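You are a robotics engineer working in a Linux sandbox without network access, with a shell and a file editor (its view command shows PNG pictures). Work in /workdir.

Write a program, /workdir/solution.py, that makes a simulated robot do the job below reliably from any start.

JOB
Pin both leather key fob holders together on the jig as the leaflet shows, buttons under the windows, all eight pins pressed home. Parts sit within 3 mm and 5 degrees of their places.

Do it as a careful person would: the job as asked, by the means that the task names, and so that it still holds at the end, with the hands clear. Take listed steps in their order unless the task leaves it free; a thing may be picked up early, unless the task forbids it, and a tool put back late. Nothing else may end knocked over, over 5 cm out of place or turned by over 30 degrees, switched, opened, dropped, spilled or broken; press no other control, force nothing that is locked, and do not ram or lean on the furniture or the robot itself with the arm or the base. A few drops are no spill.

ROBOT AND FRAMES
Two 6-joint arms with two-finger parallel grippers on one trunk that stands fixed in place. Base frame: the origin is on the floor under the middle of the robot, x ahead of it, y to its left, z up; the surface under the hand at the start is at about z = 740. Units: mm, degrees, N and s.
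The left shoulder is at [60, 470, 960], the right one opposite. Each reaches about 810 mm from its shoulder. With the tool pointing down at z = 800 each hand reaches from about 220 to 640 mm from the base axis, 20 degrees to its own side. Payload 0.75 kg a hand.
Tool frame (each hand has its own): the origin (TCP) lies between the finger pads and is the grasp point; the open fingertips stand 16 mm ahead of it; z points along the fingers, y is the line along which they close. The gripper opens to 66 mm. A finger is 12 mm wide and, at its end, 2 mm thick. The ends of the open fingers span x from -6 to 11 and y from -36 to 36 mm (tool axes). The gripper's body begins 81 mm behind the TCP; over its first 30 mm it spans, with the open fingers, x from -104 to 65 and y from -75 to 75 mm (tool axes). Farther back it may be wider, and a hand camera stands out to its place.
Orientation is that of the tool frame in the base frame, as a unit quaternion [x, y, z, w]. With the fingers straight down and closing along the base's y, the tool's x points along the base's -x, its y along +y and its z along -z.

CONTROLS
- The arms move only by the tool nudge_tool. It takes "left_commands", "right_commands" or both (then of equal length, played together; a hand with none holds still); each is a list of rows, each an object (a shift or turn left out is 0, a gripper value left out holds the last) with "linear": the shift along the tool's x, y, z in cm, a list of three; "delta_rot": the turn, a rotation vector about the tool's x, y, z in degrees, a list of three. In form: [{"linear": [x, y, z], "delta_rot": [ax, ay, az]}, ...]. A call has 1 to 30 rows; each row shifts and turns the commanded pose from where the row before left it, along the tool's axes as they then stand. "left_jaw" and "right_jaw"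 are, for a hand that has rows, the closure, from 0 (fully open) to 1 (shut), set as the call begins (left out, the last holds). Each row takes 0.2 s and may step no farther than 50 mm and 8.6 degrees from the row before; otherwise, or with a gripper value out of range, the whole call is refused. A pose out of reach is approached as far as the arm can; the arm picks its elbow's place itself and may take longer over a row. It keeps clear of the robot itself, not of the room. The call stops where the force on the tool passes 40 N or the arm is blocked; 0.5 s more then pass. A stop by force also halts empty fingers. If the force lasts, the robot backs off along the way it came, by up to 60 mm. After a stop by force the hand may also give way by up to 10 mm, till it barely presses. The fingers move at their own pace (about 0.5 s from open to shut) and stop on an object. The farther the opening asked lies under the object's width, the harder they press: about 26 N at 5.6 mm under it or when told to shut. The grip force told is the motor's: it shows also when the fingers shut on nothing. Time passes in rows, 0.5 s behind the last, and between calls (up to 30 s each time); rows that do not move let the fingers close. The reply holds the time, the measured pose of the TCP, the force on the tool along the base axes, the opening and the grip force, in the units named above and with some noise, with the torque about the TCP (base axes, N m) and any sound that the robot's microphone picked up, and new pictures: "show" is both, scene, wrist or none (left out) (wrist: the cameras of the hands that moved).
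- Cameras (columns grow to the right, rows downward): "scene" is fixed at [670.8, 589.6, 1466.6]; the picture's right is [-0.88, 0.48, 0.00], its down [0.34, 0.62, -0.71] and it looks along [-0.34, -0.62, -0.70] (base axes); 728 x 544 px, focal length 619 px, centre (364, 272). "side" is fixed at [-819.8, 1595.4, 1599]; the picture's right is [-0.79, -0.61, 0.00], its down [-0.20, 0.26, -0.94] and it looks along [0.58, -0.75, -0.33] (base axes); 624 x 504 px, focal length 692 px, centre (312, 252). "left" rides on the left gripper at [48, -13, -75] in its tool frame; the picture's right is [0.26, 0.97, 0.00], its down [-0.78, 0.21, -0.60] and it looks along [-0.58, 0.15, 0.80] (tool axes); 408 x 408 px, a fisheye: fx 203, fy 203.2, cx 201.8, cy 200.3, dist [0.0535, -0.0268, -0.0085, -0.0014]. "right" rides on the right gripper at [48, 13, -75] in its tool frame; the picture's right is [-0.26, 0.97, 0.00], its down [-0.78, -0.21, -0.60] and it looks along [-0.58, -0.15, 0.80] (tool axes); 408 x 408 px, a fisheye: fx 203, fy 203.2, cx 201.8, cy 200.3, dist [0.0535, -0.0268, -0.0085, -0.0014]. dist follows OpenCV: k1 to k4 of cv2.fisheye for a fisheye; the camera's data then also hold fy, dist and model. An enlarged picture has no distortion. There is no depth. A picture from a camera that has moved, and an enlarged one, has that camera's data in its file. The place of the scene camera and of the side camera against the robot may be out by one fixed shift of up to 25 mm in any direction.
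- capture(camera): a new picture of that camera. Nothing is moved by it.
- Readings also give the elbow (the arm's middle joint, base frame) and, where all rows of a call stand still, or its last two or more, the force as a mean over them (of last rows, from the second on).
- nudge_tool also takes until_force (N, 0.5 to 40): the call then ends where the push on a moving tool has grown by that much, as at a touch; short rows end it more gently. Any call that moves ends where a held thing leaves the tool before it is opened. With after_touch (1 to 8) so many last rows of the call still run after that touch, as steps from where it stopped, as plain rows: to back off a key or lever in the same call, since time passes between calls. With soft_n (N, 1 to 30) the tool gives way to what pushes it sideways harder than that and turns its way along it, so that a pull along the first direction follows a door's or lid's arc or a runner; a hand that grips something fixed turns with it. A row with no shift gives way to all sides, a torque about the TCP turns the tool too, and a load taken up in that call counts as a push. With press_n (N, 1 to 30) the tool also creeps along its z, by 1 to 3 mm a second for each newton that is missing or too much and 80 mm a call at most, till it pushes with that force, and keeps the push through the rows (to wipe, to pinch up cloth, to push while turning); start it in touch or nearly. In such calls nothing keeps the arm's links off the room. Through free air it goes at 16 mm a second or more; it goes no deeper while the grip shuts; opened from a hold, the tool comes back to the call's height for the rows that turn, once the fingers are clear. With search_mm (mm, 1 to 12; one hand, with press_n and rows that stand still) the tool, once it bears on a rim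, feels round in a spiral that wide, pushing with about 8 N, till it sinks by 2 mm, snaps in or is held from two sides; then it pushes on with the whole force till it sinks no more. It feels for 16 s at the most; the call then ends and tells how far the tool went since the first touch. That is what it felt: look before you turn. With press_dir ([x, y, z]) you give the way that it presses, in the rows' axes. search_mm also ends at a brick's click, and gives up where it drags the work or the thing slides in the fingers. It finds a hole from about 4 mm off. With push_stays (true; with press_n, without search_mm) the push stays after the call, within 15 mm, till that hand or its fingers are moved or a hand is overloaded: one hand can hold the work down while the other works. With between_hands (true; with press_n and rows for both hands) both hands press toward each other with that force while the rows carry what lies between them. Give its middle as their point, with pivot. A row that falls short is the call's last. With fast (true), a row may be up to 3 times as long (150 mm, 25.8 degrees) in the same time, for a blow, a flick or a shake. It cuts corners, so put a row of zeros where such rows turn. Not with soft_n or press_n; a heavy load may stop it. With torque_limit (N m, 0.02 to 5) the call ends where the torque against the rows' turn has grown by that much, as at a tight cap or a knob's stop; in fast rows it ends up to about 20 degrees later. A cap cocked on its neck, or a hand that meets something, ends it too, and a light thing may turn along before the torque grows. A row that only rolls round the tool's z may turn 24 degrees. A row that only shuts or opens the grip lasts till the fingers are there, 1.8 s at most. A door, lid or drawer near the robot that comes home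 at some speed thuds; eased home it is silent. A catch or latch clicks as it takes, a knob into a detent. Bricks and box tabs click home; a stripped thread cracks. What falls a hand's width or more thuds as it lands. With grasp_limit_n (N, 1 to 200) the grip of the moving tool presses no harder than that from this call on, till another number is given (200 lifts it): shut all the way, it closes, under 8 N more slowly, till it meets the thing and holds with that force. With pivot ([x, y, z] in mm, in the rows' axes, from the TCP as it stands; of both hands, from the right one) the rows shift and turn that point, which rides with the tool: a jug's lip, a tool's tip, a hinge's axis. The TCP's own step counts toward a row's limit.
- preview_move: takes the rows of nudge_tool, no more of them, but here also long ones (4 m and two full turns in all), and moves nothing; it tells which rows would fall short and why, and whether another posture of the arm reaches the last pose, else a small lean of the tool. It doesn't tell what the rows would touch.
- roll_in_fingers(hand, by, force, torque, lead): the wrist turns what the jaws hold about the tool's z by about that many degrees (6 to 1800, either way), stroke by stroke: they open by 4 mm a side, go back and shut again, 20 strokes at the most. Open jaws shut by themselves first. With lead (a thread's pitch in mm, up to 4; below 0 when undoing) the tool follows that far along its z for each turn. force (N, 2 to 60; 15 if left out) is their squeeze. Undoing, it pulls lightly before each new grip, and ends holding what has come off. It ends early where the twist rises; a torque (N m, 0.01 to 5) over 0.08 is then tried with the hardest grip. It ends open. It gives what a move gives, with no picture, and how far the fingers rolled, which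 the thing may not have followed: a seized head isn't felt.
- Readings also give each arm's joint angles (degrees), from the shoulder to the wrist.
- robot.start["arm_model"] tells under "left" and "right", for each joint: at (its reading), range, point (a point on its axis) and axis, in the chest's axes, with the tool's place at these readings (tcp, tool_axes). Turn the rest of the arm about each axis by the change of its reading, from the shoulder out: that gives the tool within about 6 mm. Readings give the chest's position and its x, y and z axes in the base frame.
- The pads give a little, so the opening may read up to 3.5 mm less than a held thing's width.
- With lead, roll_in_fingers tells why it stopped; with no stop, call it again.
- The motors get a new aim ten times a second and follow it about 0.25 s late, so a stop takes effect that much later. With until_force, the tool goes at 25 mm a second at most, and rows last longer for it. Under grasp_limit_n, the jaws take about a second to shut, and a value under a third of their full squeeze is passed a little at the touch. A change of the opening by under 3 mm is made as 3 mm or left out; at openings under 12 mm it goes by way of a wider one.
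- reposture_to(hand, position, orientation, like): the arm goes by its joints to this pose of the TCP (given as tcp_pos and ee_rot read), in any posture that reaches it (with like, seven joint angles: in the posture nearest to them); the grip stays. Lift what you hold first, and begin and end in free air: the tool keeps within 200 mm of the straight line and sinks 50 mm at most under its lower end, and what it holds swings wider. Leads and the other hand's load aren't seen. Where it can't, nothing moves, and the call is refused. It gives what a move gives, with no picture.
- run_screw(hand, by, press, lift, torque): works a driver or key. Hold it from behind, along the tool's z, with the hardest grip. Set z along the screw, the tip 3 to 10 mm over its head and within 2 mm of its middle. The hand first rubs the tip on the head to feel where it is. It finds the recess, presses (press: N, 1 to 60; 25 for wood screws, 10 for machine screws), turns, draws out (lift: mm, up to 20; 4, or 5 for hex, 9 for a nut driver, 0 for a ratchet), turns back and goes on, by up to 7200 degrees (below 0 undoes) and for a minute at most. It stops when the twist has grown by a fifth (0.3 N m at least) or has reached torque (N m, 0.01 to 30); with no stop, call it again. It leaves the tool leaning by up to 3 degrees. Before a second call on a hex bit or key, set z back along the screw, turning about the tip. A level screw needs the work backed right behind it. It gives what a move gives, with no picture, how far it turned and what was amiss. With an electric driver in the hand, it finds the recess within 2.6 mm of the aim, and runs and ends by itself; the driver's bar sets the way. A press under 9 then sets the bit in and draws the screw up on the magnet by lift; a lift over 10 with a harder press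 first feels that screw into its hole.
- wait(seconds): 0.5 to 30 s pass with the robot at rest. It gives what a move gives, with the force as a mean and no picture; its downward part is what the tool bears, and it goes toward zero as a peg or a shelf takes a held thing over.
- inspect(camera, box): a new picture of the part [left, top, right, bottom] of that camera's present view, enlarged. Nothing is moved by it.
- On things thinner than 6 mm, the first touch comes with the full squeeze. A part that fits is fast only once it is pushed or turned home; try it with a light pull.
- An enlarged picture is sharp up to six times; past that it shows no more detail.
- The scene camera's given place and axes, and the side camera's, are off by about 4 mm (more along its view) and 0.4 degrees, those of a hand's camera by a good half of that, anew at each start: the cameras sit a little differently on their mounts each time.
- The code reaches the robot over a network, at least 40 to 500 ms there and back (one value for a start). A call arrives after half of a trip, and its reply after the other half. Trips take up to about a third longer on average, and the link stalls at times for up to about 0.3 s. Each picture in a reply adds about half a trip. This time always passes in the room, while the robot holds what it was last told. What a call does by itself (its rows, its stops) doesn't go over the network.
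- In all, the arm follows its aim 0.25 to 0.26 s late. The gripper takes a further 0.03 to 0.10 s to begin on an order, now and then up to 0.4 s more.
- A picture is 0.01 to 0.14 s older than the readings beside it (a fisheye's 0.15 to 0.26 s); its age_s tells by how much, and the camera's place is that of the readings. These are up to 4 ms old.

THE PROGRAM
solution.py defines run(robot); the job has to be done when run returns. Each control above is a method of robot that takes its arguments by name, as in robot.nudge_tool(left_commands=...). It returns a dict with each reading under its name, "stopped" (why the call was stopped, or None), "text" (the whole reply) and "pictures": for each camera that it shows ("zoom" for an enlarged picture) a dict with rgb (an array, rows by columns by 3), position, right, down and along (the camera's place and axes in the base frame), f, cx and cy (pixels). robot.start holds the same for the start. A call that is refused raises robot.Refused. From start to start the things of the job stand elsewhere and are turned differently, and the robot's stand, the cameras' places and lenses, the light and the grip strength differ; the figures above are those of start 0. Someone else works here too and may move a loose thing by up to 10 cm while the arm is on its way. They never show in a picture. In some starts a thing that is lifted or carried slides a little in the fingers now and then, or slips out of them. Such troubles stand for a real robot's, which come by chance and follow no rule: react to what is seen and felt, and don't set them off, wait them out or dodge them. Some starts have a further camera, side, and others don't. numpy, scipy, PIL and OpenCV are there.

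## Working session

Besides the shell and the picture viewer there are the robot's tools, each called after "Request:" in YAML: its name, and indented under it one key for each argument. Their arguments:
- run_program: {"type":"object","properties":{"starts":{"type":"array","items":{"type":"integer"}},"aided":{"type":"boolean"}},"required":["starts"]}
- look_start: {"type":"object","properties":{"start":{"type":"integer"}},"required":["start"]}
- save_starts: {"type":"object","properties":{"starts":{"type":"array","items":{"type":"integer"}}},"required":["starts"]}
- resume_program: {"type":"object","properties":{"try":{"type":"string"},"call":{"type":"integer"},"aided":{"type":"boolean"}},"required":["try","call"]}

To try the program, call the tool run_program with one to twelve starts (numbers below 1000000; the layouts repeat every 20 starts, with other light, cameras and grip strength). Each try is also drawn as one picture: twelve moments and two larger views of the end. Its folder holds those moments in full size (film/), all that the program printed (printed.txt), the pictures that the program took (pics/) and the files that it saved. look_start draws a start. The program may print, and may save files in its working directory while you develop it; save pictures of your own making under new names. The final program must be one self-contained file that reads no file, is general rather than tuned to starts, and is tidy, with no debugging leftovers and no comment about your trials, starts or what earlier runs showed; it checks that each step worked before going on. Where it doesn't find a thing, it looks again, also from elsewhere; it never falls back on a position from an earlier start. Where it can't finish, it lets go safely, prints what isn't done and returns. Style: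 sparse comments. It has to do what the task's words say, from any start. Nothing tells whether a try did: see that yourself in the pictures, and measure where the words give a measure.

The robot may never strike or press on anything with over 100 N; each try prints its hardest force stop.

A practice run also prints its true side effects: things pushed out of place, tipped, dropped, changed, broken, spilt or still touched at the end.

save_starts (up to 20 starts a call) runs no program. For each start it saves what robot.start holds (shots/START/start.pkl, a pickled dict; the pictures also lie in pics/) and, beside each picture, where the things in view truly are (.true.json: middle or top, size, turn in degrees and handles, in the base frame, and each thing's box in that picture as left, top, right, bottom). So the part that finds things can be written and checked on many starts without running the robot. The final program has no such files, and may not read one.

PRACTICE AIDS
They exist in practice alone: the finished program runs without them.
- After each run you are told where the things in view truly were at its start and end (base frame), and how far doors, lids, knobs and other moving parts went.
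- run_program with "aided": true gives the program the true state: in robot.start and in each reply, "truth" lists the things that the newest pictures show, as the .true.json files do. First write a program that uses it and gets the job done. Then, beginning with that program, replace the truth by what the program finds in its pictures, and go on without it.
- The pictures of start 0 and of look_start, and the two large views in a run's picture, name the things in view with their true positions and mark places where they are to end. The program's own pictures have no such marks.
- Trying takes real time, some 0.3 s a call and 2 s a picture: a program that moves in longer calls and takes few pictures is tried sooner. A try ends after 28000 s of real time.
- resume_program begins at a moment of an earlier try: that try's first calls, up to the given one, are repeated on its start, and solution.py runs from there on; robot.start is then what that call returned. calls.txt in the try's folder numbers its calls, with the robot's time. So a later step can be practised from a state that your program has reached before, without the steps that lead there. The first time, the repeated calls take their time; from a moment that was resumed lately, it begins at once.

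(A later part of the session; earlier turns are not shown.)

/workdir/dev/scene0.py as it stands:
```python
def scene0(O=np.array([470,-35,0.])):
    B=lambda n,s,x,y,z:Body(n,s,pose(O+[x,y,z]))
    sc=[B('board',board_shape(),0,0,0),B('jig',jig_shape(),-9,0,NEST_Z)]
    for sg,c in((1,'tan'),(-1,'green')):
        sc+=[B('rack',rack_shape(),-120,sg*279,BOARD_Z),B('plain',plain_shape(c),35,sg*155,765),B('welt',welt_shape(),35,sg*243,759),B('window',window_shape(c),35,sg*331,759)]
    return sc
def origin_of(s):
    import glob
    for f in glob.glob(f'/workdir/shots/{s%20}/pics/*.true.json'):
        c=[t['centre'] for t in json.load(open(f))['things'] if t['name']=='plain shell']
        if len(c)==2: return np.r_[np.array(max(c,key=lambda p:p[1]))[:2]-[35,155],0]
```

```bash
cd /workdir; cat /tmp/t30.py; echo ------; cat dev/x.sh; echo -----; ls dev; cat dev/mk.sh; echo ----; cat dev/hooks.py
```

```text
import glob,json,re,os,sys
from PIL import Image
def pic(f):
    d=json.load(open(f)); d['rgb']=np.array(Image.open(f[:-5]+'.png').convert('RGB')); return d
for d in sorted(glob.glob('runs/04[2-8]*')+glob.glob('runs/051*')+glob.glob('runs/03[67]*')):
    if not os.path.exists(d+'/dbg.txt'): continue
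    n=int(d.split('start')[-1])
    calls=[int(l.split()[0]) for l in open(d+'/calls.txt') if re.search('capture|inspect',l)]
    fs=sorted([f for f in glob.glob(d+'/pics/*.json') if not os.path.basename(f).startswith('000') and 'true' not in f],key=lambda f:int(os.path.basename(f).split('_')[0]))
    if len(fs)!=len(calls): continue
    tr=[(np.array(t['centre'],float),t['yaw'],t['tilt']) for t in truth_things(n) if t['name']=='stitching pin']
    for l in open(d+'/dbg.txt'):
        m=re.search(r'truth stitching pin \[(.*)\] yaw (\S+) tilt (\S+)',l)
        if m: tr.append((np.array(m.group(1).split(),float),float(m.group(2)),float(m.group(3))))
        m=re.match(r'\[(\d+)\] PICK (\w+) brass pin at \[(.*?)\] head (\S+) pitch (\S+).* open (\S+)',l)
        if not m or abs(float(m.group(5)))<1.5 or float(m.group(5))>70: continue
        c=int(m.group(1))
        if not os.path.exists('%s/ck%04d.pkl'%(d,c)): continue
        k=next(i for i,x in enumerate(calls) if x>c)
        if 'zoom' not in fs[k+1]: continue
        out=[]
        for g in (False,True):
            try: job=load_ck(d,c)
            except Exception as e: break
            b=job.bench; arm=b.arms[m.group(2)=='right']
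            at=apply(b.board.pose,np.array(m.group(3).split(),float)); pin=min(b.pins,key=lambda p:math.dist(p.at,at))
            wide,zoom=pic(fs[k]),pic(fs[k+1])
            st=FakeRobot(n).start; nominal=inv(pose(st[arm.side+'_tcp_pos'],Rotation.from_quat(st[arm.side+'_ee_rot']).as_matrix()))@View(st['pictures'][arm.side]).read
            arm.q=arm.chain.inverse(View(wide).read@inv(nominal)); arm.gap=float(m.group(6))-0.3
            arm.note=lambda r:None; arm.calibration.doubt(3)
            b.robot.wait=lambda **k:None; b.robot.capture=lambda camera:{'pictures':{camera:wide}}; b.robot.inspect=lambda **k:{'pictures':{'zoom':zoom}}
            if not g: b.ground=lambda *a:None
            ok=b.spy(arm,pin)
            M=inv(b.board.pose)@pin.pose; O=np.array(origin_of(n))
            best=min(tr[::-1],key=lambda t:round(math.dist(t[0]-O,apply(M,[0,0,-14]))/6))
            R=rot_z(best[1]+90)@rot_y(best[2]); head=best[0]-O+R[:,2]*14
            out.append("%s dz %.1f pitch %.0f (true %.0f)"%(ok,(M[:3,3]-head)[2],np.degrees(np.arcsin(-M[2,2])),best[2]-90))
        print(d[5:],c,' | '.join(out))
------
#!/bin/bash
# run a dev script on top of the src modules
cd /workdir; f=$(mktemp /tmp/x_XXXX.py); cat src/[a-${UPTO:-z}]_*.py dev/dbg.py dev/scene0.py dev/state.py "$1" > $f; shift; python $f "$@"; rm $f
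-----
armsim.py
ba.py
base.py
cam.py
dbg.py
e_all.py
e_desc.py
e_drag.py
e_flat.py
e_id.py
e_lag.py
e_lag2.py
e_move.py
e_move2.py
e_move3.py
e_next.py
e_noise.py
e_peek.py
e_pin.py
e_pin2.py
e_press.py
e_skew.py
e_spare.py
e_stiff.py
e_survey.py
fitfinger.py
fitpin.py
fitrem.py
hooks.py
kin.py
lib0.py
lint.py
mk.sh
mont.py
ortho.txt
plot.py
res.sh
scat.py
scene0.py
state.py
x.sh
#!/bin/bash
# build solution.py from the src modules plus an experiment
cd /workdir; cat src/[a-${UPTO:-z}]_*.py "$@" > solution.py; python -c "import ast;ast.parse(open('solution.py').read())"
----


# ==== dev hooks
import pickle, time, traceback, functools
np.set_printoptions(precision=2,suppress=True,linewidth=220)
_out=open('dbg.txt','w'); _n=[0]; JOB=[None]; _calls=[0]; _t=[0]; _pic=[None]; _last=[None]
def P(*a): print('[%d]'%_calls[0],*[round(float(x),2) if isinstance(x,(float,np.floating)) else x for x in a],file=_out,flush=True)
def overlay(v,bodies,scene,spacing=3):
    e=Edges(v,bodies,scene,3,spacing); im=v.rgb.astype(np.uint8).copy()
    if len(e):
        ok=((e.peaks>0.25)&(np.abs(e.places)<1.5)).any(1)
        for p,o in zip(e.uv,ok): cv2.circle(im,(int(round((p[0]-.5)*16)),int(round((p[1]-.5)*16))),11,(0,255,255) if o else (255,0,0),-1,cv2.LINE_AA,4)
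    return im
def save(tag,v,bodies,scene):
    _n[0]+=1; f='o%03d_%s.jpg'%(_n[0],tag); cv2.imwrite(f,overlay(v,bodies,scene+[b for b in bodies if b not in scene])[...,::-1]); return f
def rel(b):
    M=inv(JOB[0].bench.board.pose)@b.pose
    if b.kind=='pin': return '%s at %s head %.0f pitch %.1f'%(b,M[:3,3].round(1),np.degrees(np.arctan2(-M[1,2],-M[0,2])),np.degrees(np.arcsin(-np.clip(M[2,2],-1,1))))
    return '%s at %s rot %s'%(b,M[:3,3].round(1),turn_of(M[:3,:3]).round(1))
def describe(T):
    z=T[:3,2]; return 'head %.0f tilt %.0f camz %.1f yz %.1f'%(np.degrees(np.arctan2(z[1],z[0])),np.degrees(np.arccos(-z[2])),T[2,0],T[2,1])
def sh(): return '%.2f/%d'%(_last[0].share,_last[0].count)
def hook(cls,name):
    def deco(f):
        old=getattr(cls,name); setattr(cls,name,lambda *a,**k:f(old,*a,**k)); return f
    return deco
_fit=fit
def fit(*a,**k):
    _last[0]=_fit(*a,**k); return _last[0]
_known=[]
def truth_log(tr):
    tr=tr['things'] if isinstance(tr,dict) else tr
    held=[a.pose@a.hold for a in JOB[0].bench.arms if a.held] if JOB[0] else []
    for t in tr:
        c=np.array(t.get('centre',t.get('top',[0,0,0])),float); y=t.get('yaw',0) or 0; ti=t.get('tilt',0) or 0
        if any(n==t['name'] and np.abs(c-k).max()<1.5 and (abs((y-ky+180)%360-180)<1.5 or ('pin' in n and (ti<30 or ti>150))) and abs(ti-kt)<2.5 for n,k,ky,kt in _known): continue
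        if any(np.linalg.norm(M[:3,3]-c)<22 for M in held) and c[2]>800: continue
        _known.append((t['name'],c,y,ti))
        if _calls[0]>0: P('      truth',t['name'],c,'yaw',y,'tilt',ti)
class Spy:
    def __init__(s,r):
        s.r=r; s.start=r.start; s.Refused=r.Refused; s.truth=r.start.get('truth')
        if s.truth: truth_log(s.truth)
    def __getattr__(s,n):
        def f(**k):
            r=getattr(s.r,n)(**k); _calls[0]+=1; _t[0]=r.get('t',_t[0])
            if r.get('truth'): s.truth=r['truth']; truth_log(r['truth'])
            extra=[l for l in r['text'].split('\n') if not l.startswith(('left','right','chest','t:','stops so far')) and n in ('nudge_tool','wait')]
            if extra or r.get('stopped'): P('  !!',r.get('stopped'),extra)
            return r
        return f
@hook(Bench,'register')
def _(old,self,arm,views,marks,*a):
    T=arm.pose; r=old(self,arm,views,marks,*a); g=gap_between(T,arm.pose)
    P('    reg' if r else '    REGFAIL',arm.side,g,sh(),save('reg',views[0],marks,self.bodies(arm)) if not r or np.abs(g[:3]).max()>2.5 else ''); return r
@hook(Bench,'picture')
def _(old,self,arm,around=None):
    _pic[0]=old(self,arm,around); return _pic[0]
@hook(Bench,'measure_fingers')
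def _(old,self,arm):
    c=arm.camera
    try: old(self,arm)
    finally: P('fingers',gap_between(c,arm.camera),sh(),save('fing',_pic[0],arm.fingers,self.bodies(arm)))
@hook(Bench,'confirm')
def _(old,self,arm,body,place,wide):
    ok=old(self,arm,body,place,wide); sc=self.bodies(arm)
    r=fit_body([_pic[0]],body,sc,spread_of(.001,.001),1) if ok else Fit()
    P(' confirm',ok,rel(body) if ok else '%s %s'%(body,place[:3,3]-self.board.at),'%.2f/%d'%(r.share,r.count),save('conf',_pic[0],[body] if ok else [self.board],sc)); return ok
@hook(Bench,'measure_hold')
def _(old,self,arm,views):
    h=arm.hold; r=old(self,arm,views)
    P('    hold' if r else '    HOLDFAIL',gap_between(h,arm.hold),sh(),'gap',arm.gap,save('hold',views[-1],[arm.held]+self.fixed,self.bodies(arm)) if not r or arm.held.kind!='pin' or not JOB[0].leg.last else ''); return r
@hook(Bench,'sharpen')
def _(old,self,arm,views,marks):
    T=arm.pose; old(self,arm,views,marks); P('    sharp',gap_between(T,arm.pose),sh())
@hook(Bench,'refit')
def _(old,self,arm,views,body,*a):
    r=old(self,arm,views,body,*a); _fits.append('%.2f/%d'%(r[0].share,r[0].count)); return r
_fits=[]
@hook(Bench,'spy')
def _(old,self,arm,body,*a):
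    M=body.pose; del _fits[:]; r=old(self,arm,body,*a)
    P('    spy' if r else '    SPYFAIL',gap_between(M,body.pose),_fits,save('spy',_pic[0],[body]+arm.fingers,self.bodies(arm))); return r
@hook(Bench,'track')
def _(old,self,arm,views,body):
    M=body.pose; r=old(self,arm,views,body)
    P('    track' if r else '    TRACKFAIL',gap_between(M,body.pose),'off',gap_between(self.place_of(body.kind,body.side),body.pose),sh(),save('track',views[-1],[arm.held,body]+self.fixed,self.bodies(arm))); return r
@hook(Arm,'home_in')
def _(old,self,point,goal,*a,**k):
    m=apply(self.pose,point)-goal; n=_calls[0]; r=old(self,point,goal,*a,**k); P('    home_in',m,'->',apply(self.pose,point)-goal,_calls[0]-n,'calls',r); return r
@hook(Arm,'sink')
def _(old,self,point,goal,*a):
    m=apply(self.pose,point)-goal; n=_calls[0]; _trail[0]=[]
    try: return old(self,point,goal,*a)
    finally: P('    sink',a,m,'->',apply(self.pose,point)-goal,_calls[0]-n,'calls',np.array(_trail[0])-goal[2]); _trail[0]=None
_trail=[None]
@hook(Arm,'trim')
def _(old,self,point,goal,w,o=0,push=None):
    old(self,point,goal,w,o,push)
    if _trail[0] is not None: _trail[0].append(apply(self.pose,point)[2])
    if _pushing[0] is not None: P('      push',push,apply(self.pose,point)-_pushing[0][0],'dF',(force_of(self)-_pushing[0][1]).round())
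    elif push: P('      trim',push,apply(self.pose,point)-goal)
def force_of(a): return np.array(a.reply.get(a.side+'_mean force',a.reply[a.side+'_ft_force']),float)
_pushing=[None]
@hook(Job,'push')
def _(old,self,arm,point,goal,*a):
    _pushing[0]=(goal,force_of(arm))
    try: r=old(self,arm,point,goal,*a)
    finally: _pushing[0]=None
    P('  PUSHED',r); return r
@hook(Job,'steer')
def _(old,self,arm,*a):
    T,pts=old(self,arm,*a); P('   steered',np.array(arm.miss(T,pts)),gap_between(T,arm.pose)[3:]); return T,pts
@hook(Arm,'set_jaws')
def _(old,self,o,**k):
    r=old(self,o,**k); P('    jaws',o,self.gap,self.reply[self.side+'_gripper_force']); return r
@hook(Job,'pick')
def _(old,self,L):
    P('PICK',L.arm.side,rel(L.body),describe(L.source@L.grasp.tools),'w',L.grasp.width,'open',L.grasp.opening,'cost',L.cost,'last',L.last); return old(self,L)
@hook(Job,'set_down')
def _(old,self,L):
    P('STOP',L.body,(L.place[:3,3]-self.bench.board.at).round(),describe(L.place@inv(L.arm.hold))); return old(self,L)
@hook(Job,'lay')
def _(old,self,L):
    P('LAY',L.body,describe(L.place@inv(L.arm.hold))); return old(self,L)
@hook(Job,'insert')
def _(old,self,L,hole):
    P('INSERT',hole,self.tries[hole],describe(L.place@inv(L.arm.hold))); _pic[0]=None
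    try: old(self,L,hole)
    finally:
        if not L.arm.held: P('RESULT pin',L.body.at-self.home_of(hole)[:3,3],'lean',lean_of(L.body.pose),sh(),save('pin',_pic[0],[L.body],self.bench.bodies(L.arm)))
@hook(Job,'seated')
def _(old,self,arm,body):
    try: return old(self,arm,body)
    finally: P('RESULT',body,gap_between(self.bench.place_of(body.kind,body.side),body.pose),sh(),save('result',_pic[0],[body,self.bench.jig],self.bench.bodies(arm)))
@hook(Job,'press')
def _(old,self,hole):
    P('PRESS',hole); old(self,hole)
@hook(Job,'drag')
def _(old,self,body,*a):
    bodies=[body]; P('DRAG',[rel(b) for b in bodies],a[0])
    try: old(self,body,*a)
    finally: P('DRAGGED',[rel(b) for b in bodies],self.active.side,describe(self.active.pose))
@hook(Job,'rise')
def _(old,self,arm,*a,**k):
    if np.any(k.get('aside',0)): P('  WAYOUT',k['aside'])
    old(self,arm,*a,**k)
@hook(Job,'hover')
def _(old,self,arm,*a):
    P('  hover',arm.side,np.round(a)); old(self,arm,*a)
@hook(Job,'attempt')
def _(old,self,*a):
    snapshot(self); return old(self,*a)
_print=print
def print(*a,**k):
    if 'file' not in k: P('TROUBLE' if a[0].startswith(('Trying','Giving')) else 'SAYS',*a)
    _print(*a,**k)
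_run=run
_Job=Job
def run(robot):
    global Job
    t=time.process_time()
    if 'STATE' in globals():
        job=restore(robot,STATE); job.survey=lambda:None
    else: job=JOB[0]=_Job(Spy(robot))
    Job=lambda r:job
    try: _run(job.robot)
    except Exception: P('FAILED',traceback.format_exc())
    for a in job.bench.arms: P('friction',a.friction.x)
    P('END cpu',time.process_time()-t,'t',_t[0])
def snapshot(job):
    b=job.bench; ix=b.loose.index
    st=dict(call=_calls[0],fixed=[x.pose for x in b.fixed],leaflet=b.leaflet.pose,platform=b.platform.pose,
      loose=[(x.kind,x.side,x.pose) for x in b.loose],active=b.arms.index(job.active) if job.active else None,
      pinned={h:ix(p) for h,p in job.pinned.items()},laid=[ix(x) for x in job.laid],
      more={k:getattr(job,k) for k in ('pressed','tries','lost_at','doubted','drags','setbacks')},leg=job.leg and (float(job.leg.grasp.opening),job.leg.last),
      arms=[dict(x=a.calibration.x,P=a.calibration.P,camera=a.camera,friction=(a.friction.x,a.friction.P),command=a.command,chain=dict(a.chain.__dict__),
                 lens={k:v for k,v in a.lens.__dict__.items() if k!='rgb'},held=ix(a.held) if a.held else None,hold=a.hold,snags=a.snags,posture=a.calibration.posture) for a in b.arms])
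    pickle.dump(st,open('ck%04d.pkl'%_calls[0],'wb'))
def restore(robot,st):
    spy=Spy(robot); start=dict(robot.start); _calls[0]=st['call']
    dummy=dict(rgb=np.zeros((408,408,3)),f=200,cx=200,cy=200,right=[1,0,0],down=[0,1,0],along=[0,0,1],position=[0,0,0])
    start['pictures']={'left':dummy,'right':dummy}; spy.start=start
    job=JOB[0]=_Job(spy); b=job.bench
    for x,M in zip(b.fixed,st['fixed']): x.pose=M
    b.leaflet.pose,b.platform.pose,b.loose=st['leaflet'],st['platform'],[]
    for k,s,M in st['loose']:
        x=Body('pin',b.pin_shape,M,s) if k=='pin' else b.parts[k,s]; x.pose=M; b.loose.append(x)
    for a,d in zip(b.arms,st['arms']):
        a.chain.__dict__.update(d['chain']); a.lens.__dict__.update(d['lens']); a.note(start); a.snags=d['snags']; a.calibration.posture=d['posture']
        a.calibration.x,a.calibration.P,a.camera,a.hold=d['x'],d['P'],d['camera'],d['hold']; a.take_over()
        if isinstance(d['friction'],tuple): a.command=d['command']; a.friction.x,a.friction.P=d['friction']
        else: a.chain.high=a.chain.high+[0,3,0,0,0,0]
        a.held=None if d['held'] is None else b.loose[d['held']]
    job.active=None if st['active'] is None else b.arms[st['active']]
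    job.pinned={h:b.loose[i] for h,i in st.get('pinned',{}).items()}; job.laid={b.loose[i] for i in st['laid']}; job.__dict__.update(st['more']); job.__dict__.pop('in_vain',0)
    if st['leg']: job.leg=Leg(0,job.active,job.active.held,Grasps(pose(),0,st['leg'][0],0),None,None,st['leg'][1])
    return job
```

```bash
cd /workdir; cat src/c_vision.py
```

```text
# ---------------------------------------------------------------- fitting the model to pictures

class View:
    """A picture with its lens, and the camera's pose as read and as it is now believed to be."""

    def __init__(self, picture):
        self.rgb = np.asarray(picture["rgb"]).astype(np.float32)
        self.size = np.array(self.rgb.shape[1::-1])
        self.focal = np.array([picture["f"], picture.get("fy", picture["f"])], float)
        self.centre = np.array([picture["cx"], picture["cy"]], float)
        self.dist = picture["dist"] if picture.get("model") == "fisheye" else None
        u, _, vt = np.linalg.svd(np.column_stack([picture["right"], picture["down"], picture["along"]]))
        self.read = pose(picture["position"], u @ vt)
        self.pose = self.read.copy()

    def bend(self, angle):
        k, a2 = self.dist, angle * angle
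        return angle * (1 + a2 * (k[0] + a2 * (k[1] + a2 * (k[2] + a2 * k[3]))))

    def project(self, X):
        """Pixels of points in the base frame, and whether each is in the picture."""
        X = (np.asarray(X, float) - self.pose[:3, 3]) @ self.pose[:3, :3]
        side = np.hypot(X[..., 0], X[..., 1]) + 1e-9
        angle = np.arctan2(side, X[..., 2])
        capped = np.minimum(angle, 1.3)
        radius = np.tan(capped) if self.dist is None else self.bend(capped)
        uv = X[..., :2] * (radius / side)[..., None] * self.focal + self.centre
        return uv, (angle < 1.08) & np.all((uv > 3) & (uv < self.size - 3), axis=-1)

    def rays(self, uv):
        """Unit rays through pixels, in the base frame."""
        xy = (np.asarray(uv, float) - self.centre) / self.focal
        radius = np.linalg.norm(xy, axis=-1) + 1e-9
        if self.dist is None:
            angle = np.arctan(radius)
        else:
            table = np.linspace(0, 1.3, 400)
            angle = np.interp(radius, self.bend(table), table)
        d = np.concatenate([xy * (np.sin(angle) / radius)[..., None], np.cos(angle)[..., None]], axis=-1)
        return d @ self.pose[:3, :3].T

    def sample(self, uv):
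        uv = (uv - 0.5).astype(np.float32)
        return cv2.remap(self.rgb, uv[..., 0], uv[..., 1], cv2.INTER_LINEAR, borderMode=cv2.BORDER_REPLICATE)


def cast(bodies, origin, rays):
    """What each ray meets first: distance, number of the body, expected log colour."""
    depth, owner, colour = np.full(len(rays), np.inf), np.full(len(rays), -1), np.zeros((len(rays), 3))
    for k, body in enumerate(bodies):
        R = body.pose[:3, :3]
        o, d = (origin - body.at) @ R, rays @ R
        for solid in body.shape.solids:
            to = solid.centre - o
            i = np.flatnonzero(to @ to - np.maximum(d @ to, 0) ** 2 < solid.radius ** 2)
            if len(i):
                t, normal = solid.hit(o, d[i])
                first = t < depth[i]
                i = i[first]
                depth[i], owner[i] = t[first], k
                shade = 0.0 if solid.smooth else 0.4 * (np.clip(normal[first] @ R[2], 0, 1)[:, None] - 1)
                colour[i] = LOG_COLOUR[solid.colour] + shade
    return depth, owner, colour


def silhouette(solid, eye):
    local = (solid.points - eye) @ frame_along(solid.centre - eye)
    flat = (1000 * local[:, :2] / np.maximum(local[:, 2:], 1)).astype(np.float32)
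    return along_loop(solid.points[cv2.convexHull(flat, returnPoints=False)[:, 0]], 0.6)


TONE = np.array([[1 / 3, 1 / 3, 1 / 3], [1, -1, 0], [0, 1, -1]]) / np.array([[0.25], [0.1], [0.1]])


class Edges:
    """Visible edge points of some bodies in a view, each with a search line across it."""

    def __init__(self, view, bodies, scene, reach, spacing=5.0):
        self.view, eye = view, view.pose[:3, 3]
        X, D, ink, size, who = [], [], [], [], []
        for body in bodies:
            lines = body.shape.lines + [silhouette(s, apply(inv(body.pose), eye)) + (None, 99)
                                        for s in body.shape.solids if s.smooth]
            for points, directions, mark, extent in lines:
                X.append(apply(body.pose, points))
                D.append(directions @ body.pose[:3, :3].T)
                ink.append(np.broadcast_to(np.nan if mark is None else mark, (len(points), 3)))
                size.append(np.full(len(points), extent))
                who.append(np.full(len(points), scene.index(body)))
        X, D, ink, size, who = (np.concatenate(a) for a in (X, D, ink, size, who))
        uv, seen = view.project(X)
        marked = ~np.isnan(ink[:, 0])
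        distance = np.linalg.norm(X - eye, axis=1)
        seen &= size * view.focal[0] / distance > 7
        run = np.cumsum(np.minimum(np.linalg.norm(np.diff(uv, axis=0, prepend=uv[:1]), axis=1)
                                   * np.where(marked, 2, 1), spacing) / spacing).astype(int)
        i = np.flatnonzero(seen & (np.diff(run, prepend=-1) > 0))
        X, D, ink, who, uv, marked, distance = (a[i] for a in (X, D, ink, who, uv, marked, distance))
        tangent = unit(view.project(X + 0.05 * D)[0] - uv)
        across = np.column_stack([tangent[:, 1], -tangent[:, 0]])
        inward = view.project(X + 0.05 * np.cross(UP, D))[0] - uv
        across[marked & (np.sum(inward * across, 1) < 0)] *= -1
        n = len(X)
        depth, owner, colour = cast(scene, eye, view.rays(np.vstack([uv + 1.5 * across, uv - 1.5 * across])))
        depth, owner = depth.reshape(2, n), owner.reshape(2, n)
        step = np.where(marked[:, None], ink, colour[:n]) - colour[n:]
        slack = 1.5 + 6 * distance / view.focal[0]
        mine = (owner == who) & (np.abs(depth - distance) < np.where(marked, slack, slack + 5))
        keep = mine.any(0) & (depth.min(0) > distance - slack - np.where(marked, 0, 5)) & (owner.min(0) >= 0)
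        keep &= np.linalg.norm(step @ TONE.T, axis=1) > 0.5
        self.X, self.uv, self.across, self.tangent = X[keep], uv[keep], across[keep], tangent[keep]
        self.marked, self.offsets = marked[keep], np.arange(-reach, reach + 1.0)
        if keep.any():
            self.measure(step[keep] @ TONE.T)

    def __len__(self):
        return len(self.X)

    def measure(self, expected):
        """How well each place on each search line matches the expected change of colour."""
        t = np.arange(self.offsets[0] - 2, self.offsets[-1] + 3)
        line = self.uv[:, None] + t[None, :, None] * self.across[:, None]
        side = np.where(self.marked, 0.4, 1.2)[:, None, None] * self.tangent[:, None]
        rgb = sum(self.view.sample(line + k * side) for k in (-1, 0, 1)) / 3
        tone = np.log(rgb + 6) @ TONE.T
        change = tone[:, 4:] - tone[:, :-4]
        strength = np.linalg.norm(expected, axis=1)[:, None]
        agree = np.einsum("ntc,nc->nt", change, expected) / strength
        cosine = agree / (np.linalg.norm(change, axis=2) + 1e-6)
        self.score = np.clip(agree / np.maximum(0.6 * strength, 0.8), 0, 1) * np.clip(cosine, 0, 1) ** 2
        slope = np.linalg.norm(rgb[:, 2:] - rgb[:, :-2], axis=2)
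        before, middle, after = slope[:, :-2], slope[:, 1:-1], slope[:, 2:]
        peak = (middle >= before) & (middle > after)
        curve = np.minimum(before - 2 * middle + after, -1e-6)
        self.places = self.offsets + np.where(peak, 0.5 * (before - after) / curve, 0)
        self.peaks = np.where(peak, self.score, 0)

    def jacobian(self, centre):
        """Pixels across the edge for each mm and degree that the points move about centre."""
        g = np.column_stack([np.sum((self.view.project(self.X + 0.05 * e)[0] - self.uv) * self.across, 1) / 0.05
                             for e in np.eye(3)])
        return np.hstack([g, np.radians(np.cross(self.X - centre, g))])


def search(edges, J, spread, rng):
    """The motion, within the prior's spread, that lays most edge points on matching edges."""
    score, reach = np.vstack([e.score for e in edges]), int(edges[0].offsets[-1])
    pick = rng.permutation(len(J))[:450]
    score, A = score[pick].astype(np.float32), (J[pick] @ spread).astype(np.float32)
    rows = np.arange(len(A))[None]
    mean, root = np.zeros(spread.shape[1]), np.eye(spread.shape[1])
    for _ in range(9):
        width = float(np.clip(0.3 * np.sqrt(np.median(np.sum((A @ root) ** 2, 1))), 0.7, 6))
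        field = cv2.GaussianBlur(cv2.dilate(score, np.ones((1, 2 * int(width) + 1))), (0, 1), width)
        field[:, [0, -1]] = field.mean(1, keepdims=True)
        z = mean + rng.standard_normal((700, len(mean))) @ root.T
        index = np.clip(np.rint(z.astype(np.float32) @ A.T), -reach, reach).astype(int) + reach
        merit = field[rows, index].mean(1) - 0.003 * np.sum(z * z, 1)
        best = z[np.argsort(-merit)[:35]]
        mean, root = best.mean(0), np.linalg.cholesky(1.3 * np.cov(best.T) + 1e-6 * np.eye(len(mean)))
    return mean


class Fit:
    """Outcome of a fit: share of edge points matched, their number, and the pose's information."""

    def __init__(self, share=0.0, count=0, information=None, centre=None):
        self.share, self.count, self.centre = share, count, centre
        self.information = np.zeros((6, 6)) if information is None else information


def fit(views, bodies, scene, centre, spread, move, rounds=3):
    """Finds the motion of the bodies against the views; move(M) carries out each step of it.

    The columns of spread are one standard deviation of the motion (shift, turn about centre).
    """
    rng = np.random.default_rng(0)
    total, result = np.zeros(spread.shape[1]), Fit()
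    for k in range(rounds):
        reach = 5
        if k < rounds - 1:
            probe = [Edges(v, bodies, scene, 1, 15) for v in views]
            wander = [np.linalg.norm(e.jacobian(centre) @ spread, axis=1) for e in probe if len(e)]
            if not wander:
                return Fit()
            reach = int(np.clip(2.5 * np.percentile(np.concatenate(wander), 80) / 4 ** k, 5, 90))
        edges = [e for e in (Edges(v, bodies, scene, reach) for v in views) if len(e)]
        if sum(map(len, edges)) < 8:
            return Fit()
        J = np.vstack([e.jacobian(centre) for e in edges])
        places, peaks = np.vstack([e.places for e in edges]), np.vstack([e.peaks for e in edges])
        A, rows = J @ spread, np.arange(len(J))
        z = search(edges, J, spread / 4 ** k, rng) / 4 ** k if reach > 6 else np.zeros(len(total))
        for width in (3, 2.5, 2, 1.5, 1.2, 1, 1):
            miss = places - (A @ z)[:, None]
            liking = peaks / (1 + (miss / width) ** 2) ** 2
            j = liking.argmax(1)
            w = 0.3 * liking[rows, j]
            z = np.linalg.solve((A.T * w) @ A + np.eye(len(z)), (A.T * w) @ places[rows, j] - total)
        total += z
        move(twist(spread @ z, centre))
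        matched = (np.abs(miss[rows, j]) < 1.5) & (peaks[rows, j] > 0.25)
        result = Fit(matched.mean(), int(matched.sum()), (J.T * w) @ J, centre)
    return result


def spread_of(shift, angle):
    return np.diag(np.r_[np.broadcast_to(shift, 3), np.broadcast_to(angle, 3)].astype(float))


def fit_camera(views, bodies, scene, centre, spread, rounds=3, riders=()):
    """Moves the views, and the bodies that ride with them, until they see the bodies where they are."""
    def move(M):
        for thing in (*views, *riders):
            thing.pose = inv(M) @ thing.pose
    return fit(views, bodies, scene, centre, spread, move, rounds)


def fit_body(views, body, scene, spread, rounds=3, centre=None):
    def move(M):
        body.pose = M @ body.pose
    others = [b for b in scene if b is not body]
    return fit(views, [body], others + [body], body.at.copy() if centre is None else centre, spread, move, rounds)


def board_colour(view, scene):
    """The log colour of the board in this picture, which everything else is judged against."""
    uv = (np.mgrid[0:1:40j, 0:1:40j].reshape(2, -1).T * 0.9 + 0.05) * view.size
    colour = cast(scene, view.pose[:3, 3], view.rays(uv))[2]
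    seen = np.log(view.sample(uv[None])[0] + 6) - colour
    on_board = np.all(np.abs(colour) < 0.01, axis=1) & view.project(view.pose[:3, 3] + view.rays(uv))[1]
    return np.median(seen[on_board] if on_board.sum() > 20 else seen, axis=0)


def spot(view, body, scene, low, high):
    """Poses between two corners on the bench where the picture has the body's colour in the body's form."""
    cell, solid = 1.5, body.shape.solids[0]
    level = body.at[2] + solid.centre[2] * body.pose[2, 2]
    x, y = np.meshgrid(np.arange(low[0], high[0], cell), np.arange(low[1], high[1], cell), indexing="ij")
    uv, seen = view.project(np.stack([x, y, np.full(x.shape, level)], -1))
    off = np.log(view.sample(uv) + 6) - board_colour(view, scene) - LOG_COLOUR[solid.colour]
    yellower = off[..., 1] - off[..., 2]
    if solid.colour == "brass":
        yellower = np.minimum(yellower - 0.1, 0)
    unlike = (off.mean(-1) / 0.6) ** 2 + ((off[..., 0] - off[..., 1]) / 0.2) ** 2 + (yellower / 0.25) ** 2
    likeness = (np.exp(-unlike / 2) * seen).astype(np.float32)
    for known in scene:
        if known.kind == "pin" or known.kind in LAYERS:
            cover = np.zeros(x.shape, np.uint8)
            for part in known.shape.solids:
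                rays = apply(known.pose, part.points) - view.pose[:3, 3]
                on_level = view.pose[:2, 3] + rays[:, :2] * (level - view.pose[2, 3]) / np.minimum(rays[:, 2:], -1)
                cv2.fillConvexPoly(cover, cv2.convexHull(((on_level - low)[:, ::-1] / cell).astype(np.int32)), 1)
            likeness[cv2.dilate(cover, np.ones((5, 5))) > 0] *= 0 if known.kind == body.kind else 0.6

    n = int(np.linalg.norm(solid.points, axis=1).max() / cell) + 12
    grid = np.mgrid[-n:n + 1, -n:n + 1, 0:1].reshape(3, -1).T * cell
    scores, yaws = [], np.arange(0, 360, 15)
    for yaw in yaws:
        turned = Body(body.kind, body.shape, pose(R=rot_z(yaw) @ body.pose[:3, :3]))
        _, owner, colour = cast([turned], 1000 * UP, unit(grid - 1000 * UP))
        hue = colour - LOG_COLOUR[solid.colour]
        inside = ((owner == 0) & (np.ptp(hue, axis=1) < 0.01)).reshape(2 * n + 1, -1).astype(np.float32)
        around = cv2.dilate(inside, np.ones((9, 9))) - cv2.dilate(inside, np.ones((3, 3)))
        scores.append(cv2.filter2D(likeness, -1, inside / inside.sum() - around / around.sum()))
    best = np.max(scores, axis=0)
    if solid.colour == "brass":
        too_wide = cv2.blur(likeness, (25, 25)) > 0.3
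        best[cv2.dilate(too_wide.astype(np.uint8), np.ones((31, 31))) > 0] *= 0.3
    while best.max() > 0.18:
        i, j = np.unravel_index(best.argmax(), best.shape)
        yaw = yaws[np.argmax([s[i, j] for s in scores])]
        yield pose([x[i, j], y[i, j], body.at[2]], rot_z(yaw) @ body.pose[:3, :3])
        best[np.hypot(x - x[i, j], y - y[i, j]) < 0.6 * solid.radius + 5] = 0
```

```bash
cd /workdir; cat src/f_plan.py
```

```text
# ---------------------------------------------------------------- choosing grasps and ways

# A pinch: its middle (x, y), the fingers' turn, how far they may go along, the width, the opening, their lowest
# corner's height and a cost. The spare ones only serve to get a part out of a tight place.
PINCHES = {"plain shell": [(0, 0, 0, 24, 58, 66, -0.7, 0)], "welt": [(-4, 0, 0, 24, 58, 66, 0.6, 0)],
           "window shell": [(0, 0, 0, 12, 41.5, 50, 3.9, 0)],
           "remote": [(0, 0, 0, 14, 35, 49, -1.5, 0), (0, 0, 90, 6, 58, 66, -1.5, 3)]}
WALLS = [(0, 23.6, 0, 16, 10.8, 22), (0, -23.6, 0, 16, 10.8, 22), (36.85, 0, 90, 6, 14.3, 25)]
SPARE_PINCHES = {"plain shell": [(*wall, -0.7, 6) for wall in WALLS + [(-36.85, *WALLS[2][1:])]],
                 "welt": [(*wall, 0.8, 6) for wall in WALLS], "window shell": [(0, 0, 0, 24, 58, 66, 0.3, 4)],
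                 "remote": [(*pinch[:6], 1, pinch[7] + 8) for pinch in PINCHES["remote"]]}
STOP_COST, AWKWARD_COST, DEAD_END_COST = 12, 36, 40


def grid(*ranges):
    return [a.ravel().astype(float) for a in np.meshgrid(*ranges, indexing="ij")]


class Grasps:
    """Poses of the tool in a thing's own axes, each with the width pinched, the opening and a cost."""

    def __init__(self, tools, width, opening, cost):
        self.tools = tools
        self.width, self.opening, self.cost = (a + np.zeros(tools.shape[:-2]) for a in (width, opening, cost))

    def __getitem__(self, i):
        return Grasps(self.tools[i], self.width[i], self.opening[i], self.cost[i])


def part_grasps(pinches, sways):
    way, tilt, roll, along, sway, wide = grid(range(len(pinches)), range(-65, 66, 5), (0, 180), np.linspace(-1, 1, 5),
                                              sways, (1, 0))
    x, y, yaw, reach, width, opening, low, cost = np.array(pinches)[way.astype(int)].T
    across = hinge(2, yaw) @ hinge(0, sway)
    R = across @ hinge(1, 180 - tilt) @ hinge(2, roll)
    a = np.radians(tilt)
    tip = np.column_stack([along * reach + 2 * np.sin(a), 0 * a, low + 5 * np.abs(np.sin(a))])
    tip = np.einsum("nij,nj->ni", across, tip) + np.column_stack([x, y, 0 * x])
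    view = np.abs(tilt + np.where(roll > 0, -25, 25))
    cost = cost + view / 25 + np.abs(along) * (2.5 if len(sways) > 1 else 1.5) + 2 * (1 - wide)
    return Grasps(pose(tip - R @ PAD, R), width, np.where(wide, opening, width + 5), cost)


def pin_grasps(bends, rolls, level=0.0, width=2 * PIN_RADIUS, depths=(3.2, 2), cost=0, skews=(0,)):
    """The fingers take the pin at a level along it, point off the needle by bend, and close across it or askew."""
    bend, roll, depth, wide, skew = grid(bends, rolls, depths, (1, 0), skews)
    R = hinge(0, skew) @ hinge(1, 180 - bend) @ hinge(2, roll)
    cost = cost + np.abs(bend - 58) / 15 + 2 * (depths[0] - depth) + 2 * (1 - wide) + np.abs(skew) / 4
    tip = level * UP - np.einsum("nij,nj->ni", R, PAD - np.outer(depth, UP))
    return Grasps(pose(tip, R), width, width + np.abs(skew) / 12 + np.where(wide, 10.8, 4.8), cost)


@functools.lru_cache(None)
def grasps_for(kind, last_leg):
    if kind != "pin":
        return part_grasps(PINCHES[kind] + SPARE_PINCHES[kind] * (not last_leg),
                           (-30, -15, 0, 15, 30) if kind == "remote" else [0])
    if last_leg:
        return pin_grasps((35, 45, 52, 60), [180])
    sets = [pin_grasps((35, 45, 52, 60, 68, 76, 90, 105, 120, 135, 150, 165), (0, 180)),
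            pin_grasps((45, 60, 75, 90, 105), (0, 180), PIN_COLLAR + 0.5, 7.7, (2.5, 1.5), 4),
            pin_grasps((35, 45, 54, 63, 117, 126, 135), (0, 180), depths=[0.3], cost=7, skews=(-36, -20, 0, 20, 36))]
    return Grasps(*(np.concatenate([vars(s)[name] for s in sets]) for name in ("tools", "width", "opening", "cost")))


def touches(rolls):
    """The shut fingertips from all sides, with their lowest point on the origin."""
    heading, tilt, roll = grid(range(0, 360, 15), range(0, 61, 10), rolls)
    R = tool_axes(heading, tilt, roll)
    lowest = PAD - np.sign(R[:, 2].round(3)) * [5, 1.5, 0]
    return Grasps(pose(-np.einsum("nij,nj->ni", R, lowest), R), 0, 0, np.abs(tilt - 12) / 15 + np.abs(roll - 180) / 90)


def variants(body, place):
    """All the poses that come to the same for this thing."""
    if body.kind != "pin":
        return place[None]
    return alike(body, place, pose(R=LYING)) @ pose(R=hinge(2, np.arange(0.0, 360, 10)))


def strain(arm, T):
    """A cost for tool poses that rises near the arm's limits, and near poses at which something went wrong."""
    cost, down = np.full(T.shape[:-2], np.inf), T[..., 2, 2] < -0.15
    room = np.minimum(*(arm.chain.room(arm.calibration.joints_for(shifted(T[down], h * UP))) for h in (0, 40)))
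    cost[down] = np.where(room > 5, (np.maximum(24 - room, 0) / 8) ** 2, np.inf)
    for snag in arm.snags:
        near = np.linalg.norm(T[..., :3, 3] - snag[:3, 3], axis=-1) < 30
        cost += 2.5 * near * (np.sum(T[..., :3, :3] * snag[:3, :3], axis=(-1, -2)) > 2.7)
    return cost + 12 * np.abs(T[..., 2, 1])


def cheapest(arm, terrain, T, opening, cost=0.0, slack=0.2):
    """For each row of tool poses, the cost and the number of the best that is in reach and clear."""
    cost, opening, rows = cost + strain(arm, T), np.broadcast_to(opening, T.shape[:2]), np.arange(len(T))
    checked = np.isinf(cost)
    while True:
        best = cost.argmin(1)
        i = np.flatnonzero(~checked[rows, best])
        if not len(i):
            return cost[rows, best], best
        j = best[i]
        clear, wider = (terrain.clearance(arm, T[i, j], opening[i, j], k) for k in (0, 2))
        cost[i, j] += np.where(clear > -slack, (wider < clear - 2) + 3 * np.maximum(-clear, 0), np.inf)
        checked[i, j] = True


def free_places(bench, terrain, body):
    """Poses in which the thing can lie on the board or on its rest, each with a cost for what is near."""
    x, y, yaw = grid((-135, -105, -75, -45, 0, 45, 80), range(-320, 321, 40), range(0, 360, 30))
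    R = LYING if body.kind == "pin" else np.eye(3)
    rind = rind_of(body.shape)
    places = pose(np.column_stack([x, y, 0 * x + BOARD_Z - (rind @ R[2]).min()]), hinge(2, yaw) @ R)
    places = bench.board.pose @ np.concatenate([places, np.reshape(bench.rests.get(body, []), (-1, 4, 4))])
    points = rind[::1 + len(rind) // 250] @ np.swapaxes(places[:, :3, :3], 1, 2) + places[:, None, :3, 3]
    floor = places[:, 2, 3] + (rind @ R[2]).min()
    touching, close, near = (terrain.under(points, level).max(1) > floor + 1 for level in (2, 4, 6))
    free = ~touching & (terrain.under(points).min(1) > BOARD_Z - 1)
    return places[free], (10 * close + 6 * near)[free]


def askew(body):
    """How a leaning part can be put down on one edge, against how it will then lie."""
    R = turn(min(lean_of(body.pose), 25) * unit(np.cross(body.pose[2, :3], UP)))
    rind = rind_of(body.shape)
    return pose((rind[:, 2].min() - (rind @ R[2]).min()) * UP, R)


class Leg:
    """One carry of a thing: from source to place, which is its goal or else a stop on the way."""

    def __init__(self, cost, arm, body, grasp, source, place, last):
        self.cost, self.arm, self.body, self.grasp = cost, arm, body, grasp
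        self.source, self.place, self.last = source, place, last


class Planner:
    """Finds the next leg that brings one of some like things to a goal."""

    def __init__(self, bench, bodies, goal):
        self.bench, self.bodies, like = bench, bodies, bodies[0]
        self.goals, self.last_grasps = variants(like, goal), grasps_for(like.kind, True)
        self.here = bench.terrain()
        self.there = bench.terrain(like if len(bodies) == 1 else None, [Body(like.kind, like.shape, goal)])
        self.around = {body: bench.terrain(body) if body.kind == "pin" else self.here for body in bodies}

    def reach(self, arm, terrain, places, grasps, extra=0.0, slack=0.2):
        return cheapest(arm, terrain, places @ grasps.tools[:, None], grasps.opening[:, None], extra, slack)

    def finishes(self):
        return {arm: self.reach(arm, self.there, self.goals, self.last_grasps) for arm in self.bench.arms}

    def stops(self):
        """Free places on the board, each with the cost of going on from there."""
        later, body = self.bench.terrain(None, self.bench.stacks()), self.bodies[0]
        places, crowding = free_places(self.bench, later, body)
        onward = np.full(len(places), DEAD_END_COST, float)
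        for arm, (finish, _) in self.finishes.items():
            cost = finish + self.last_grasps.cost
            good = np.argsort(cost)[:8]
            grasps = self.last_grasps[good]
            fetching, _ = cheapest(arm, later, places[:, None] @ grasps.tools, grasps.opening, cost[good])
            onward = np.minimum(onward, fetching)
        cost = STOP_COST + onward + crowding + np.linalg.norm(places[:, :2, 3] - self.bench.jig.at[:2], axis=1) / 200
        if body.kind == "pin" or lean_of(body.pose) < 10:
            return places, cost
        return np.concatenate([places, places @ askew(body)]), np.r_[cost, cost + 6]

    def leg(self, arm, body, grasps, last, slack):
        sources, start = variants(body, body.pose), 0.0
        if arm.held is not body:
            start, source = self.reach(arm, self.around[body], sources, grasps, 0.0, slack)
        cost = grasps.cost + start
        good = np.argsort(cost)[:min(np.isfinite(cost).sum(), 10000 if last else 60)]
        places, extra = (self.goals, 0.0) if last or not len(good) else self.stops
        if not len(good) or not len(places):
            return None
        end, place = self.reach(arm, self.there if last else self.here, places, grasps[good], extra, slack)
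        k = np.argmin(cost[good] + end)
        source = None if arm.held is body else sources[source[good[k]]]
        return Leg(cost[good[k]] + end[k], arm, body, grasps[good[k]], source, places[place[k]], last)

    def best(self, choices, slacks, may_finish):
        for slack in slacks:
            legs = []
            for last in (True, False)[not may_finish:]:
                if last or not any(leg.cost < STOP_COST + 3 for leg in legs):
                    legs += filter(None, (self.leg(*choice, last, slack) for choice in choices(last)))
            if any(np.isfinite(leg.cost) for leg in legs):
                return min(legs, key=lambda leg: leg.cost)
        return None

    def fetch(self, may_finish):
        return self.best(lambda last: [(arm, body, grasps_for(body.kind, last))
                                       for arm in self.bench.arms for body in self.bodies], (0.2, 0.8), may_finish)

    def go_on(self, arm, opening, may_finish):
        """The leg for what the hand holds, as it holds it."""
        grasps = Grasps(inv(arm.hold)[None], arm.gap, opening, 0)
        return self.best(lambda last: [(arm, arm.held, grasps)], (1.5, 4, 10), may_finish)


def fetching_cost(bench, terrain, pin, place, last):
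    """What the best grasp would cost on a pin in this place."""
    grasps = grasps_for("pin", last)
    tools = variants(pin, place) @ grasps.tools[:, None]
    return min(cheapest(arm, terrain, tools, grasps.opening[:, None])[0].min() for arm in bench.arms)


def boxed_in(bench, pin):
    """Whether a pin lies so near the jig that the stacks would be in the way of picking it up."""
    x, y, _ = apply(inv(bench.jig.pose), pin.at)
    if abs(x + 10) > 125 or abs(y) > 160:
        return False
    later = bench.terrain(pin, bench.stacks())
    covered = later.under(apply(pin.pose, rind_of(pin.shape)), 3).max() > NEST_Z - 1
    return covered or fetching_cost(bench, later, pin, pin.pose, True) > 10


def way_out(bench, arm):
    """The shortest level shift that brings the held thing out from under the welts and their rings."""
    body, T = arm.held, arm.pose
    roofs = [b for b in bench.loose if b.kind == "welt" and b is not body]
    roof, floor = Terrain(roofs), Terrain([b for b in bench.bodies() if b not in roofs])
    rind = apply(T @ arm.hold, rind_of(body.shape))
    ways, load = hinge(2, np.arange(0.0, 360, 30))[:, :, 0], apply(inv(T), rind)
    for shift in [np.zeros(3)] + [length * way for length in (8, 16, 24, 32, 44) for way in ways]:
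        if (roof.under(rind + shift, 3) < rind[:, 2] + 4).all():
            if not shift.any() or floor.clearance(arm, shifted(T, shift + 4 * UP)[None], arm.gap, 0, load)[0] > 0:
                return shift
    return np.zeros(3)


def best_touch(bench, terrain, points, rolls):
    """The cost, the arm and the pose about the origin for shut fingertips that can touch all these points."""
    tips, found = touches(rolls), []
    for arm in bench.arms:
        cost = tips.cost + sum(cheapest(arm, terrain, shifted(tips.tools, p)[:, None], 0)[0] for p in points)
        found.append((cost.min(), arm, tips.tools[cost.argmin()]))
    return min(found, key=lambda f: f[0])


def prospect(bench, terrain, body, way, earlier):
    """A cost for moving a hemmed-in thing this way: low where that frees it, high where it was tried or came from."""
    rind = apply(body.pose, rind_of(body.shape))

    def blocked(distance):
        return max((terrain.under(rind + k * distance * way) - rind[:, 2]).max() for k in (0.3, 0.6, 1))

    near = [terrain.under(body.at + k * way, level) - rind[:, 2].min() for k in (14, 25) for level in (4, 5, 6, 7)]
    far = min(math.dist((body.at + 25 * way)[:2], arm.chain.shoulder[:2]) for arm in bench.arms) - 600
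    cost = np.minimum(np.abs(near), 25).mean() + (max(far, 0) / 20) ** 2 + way[0] / 2
    for at, went in earlier:
        distance = math.dist(at, body.at)
        cost += 8 * (distance < 40 and way @ unit(went if distance < 2 else at - body.at) > 0.8)
    if body.kind != "pin":
        return cost + 4 * np.clip(blocked(22) - 1, 0, 8)
    for distance in (6, 12, 24):
        if blocked(distance) > 2:
            return cost + 30 + 120 / distance
        if np.isfinite(fetching_cost(bench, terrain, body, shifted(body.pose, distance * way), False)):
            return cost + distance / 2
    return cost + 30


def plan_drag(bench, body, earlier):
    """How a fingertip on a hemmed-in thing can roll or draw it into the open: cost, arm, tool, start and shift."""
    terrain, rind = bench.terrain(body), apply(body.pose, rind_of(body.shape))
    if body.kind == "pin" and abs(body.pose[2, 2]) < 0.7:
        top, across = body.at + PIN_RADIUS * UP, unit(np.cross(body.pose[:3, 2], UP))
        strokes = [(top - 2 * k * across, 11 * k * across) for k in (1, -1)]
    else:
        knob = apply(body.pose, [-10 * (body.kind == "remote"), 0, 0])
        top = rind[np.argmax(rind[:, 2] - 0.15 * np.linalg.norm(rind[:, :2] - knob[:2], axis=1))]
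        strokes = [(top, 28 * way) for way in hinge(2, np.arange(0.0, 360, 30))[:, :, 0]]
    strokes = [(prospect(bench, terrain, body, unit(shift), earlier), at, shift) for at, shift in strokes]
    found = []
    for worth, at, shift in sorted(strokes, key=lambda s: s[0])[:4]:
        cost, arm, tool = best_touch(bench, terrain, [at, at + shift], (0, 90, 180, 270))
        found.append((cost + worth, arm, tool, at, shift))
    return min(found, key=lambda f: f[0])


def travel(bench, arm, q, **options):
    """Goes to these joint angles, lifting the arm at its shoulder wherever the way is not clear."""
    load = apply(arm.hold, rind_of(arm.held.shape)) if arm.held else ()
    steps = np.array([arm.q] + arm.line(arm.q, q, 20))
    ends = arm.calibration.true_pose(steps)
    reach = np.linalg.norm(ends[:, :2, 3] - arm.chain.shoulder[:2], axis=1)
    clear = bench.terrain().clearance(arm, ends, 66 if not arm.held else arm.gap, 3, load)
    lift = np.degrees(np.maximum((20 if arm.held else 30) - clear, 0) / reach)
    lift = np.maximum.reduce([lift, np.r_[lift[1:], 0], np.r_[0, lift[:-1]]])
    steps[:, 1] -= lift
    path = list(steps[int(lift[0] == 0):]) + [q] * bool(lift[-1])
    if arm.follow(path, **options):
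        raise Trouble(f"the {arm.side} arm was stopped on its way")
```

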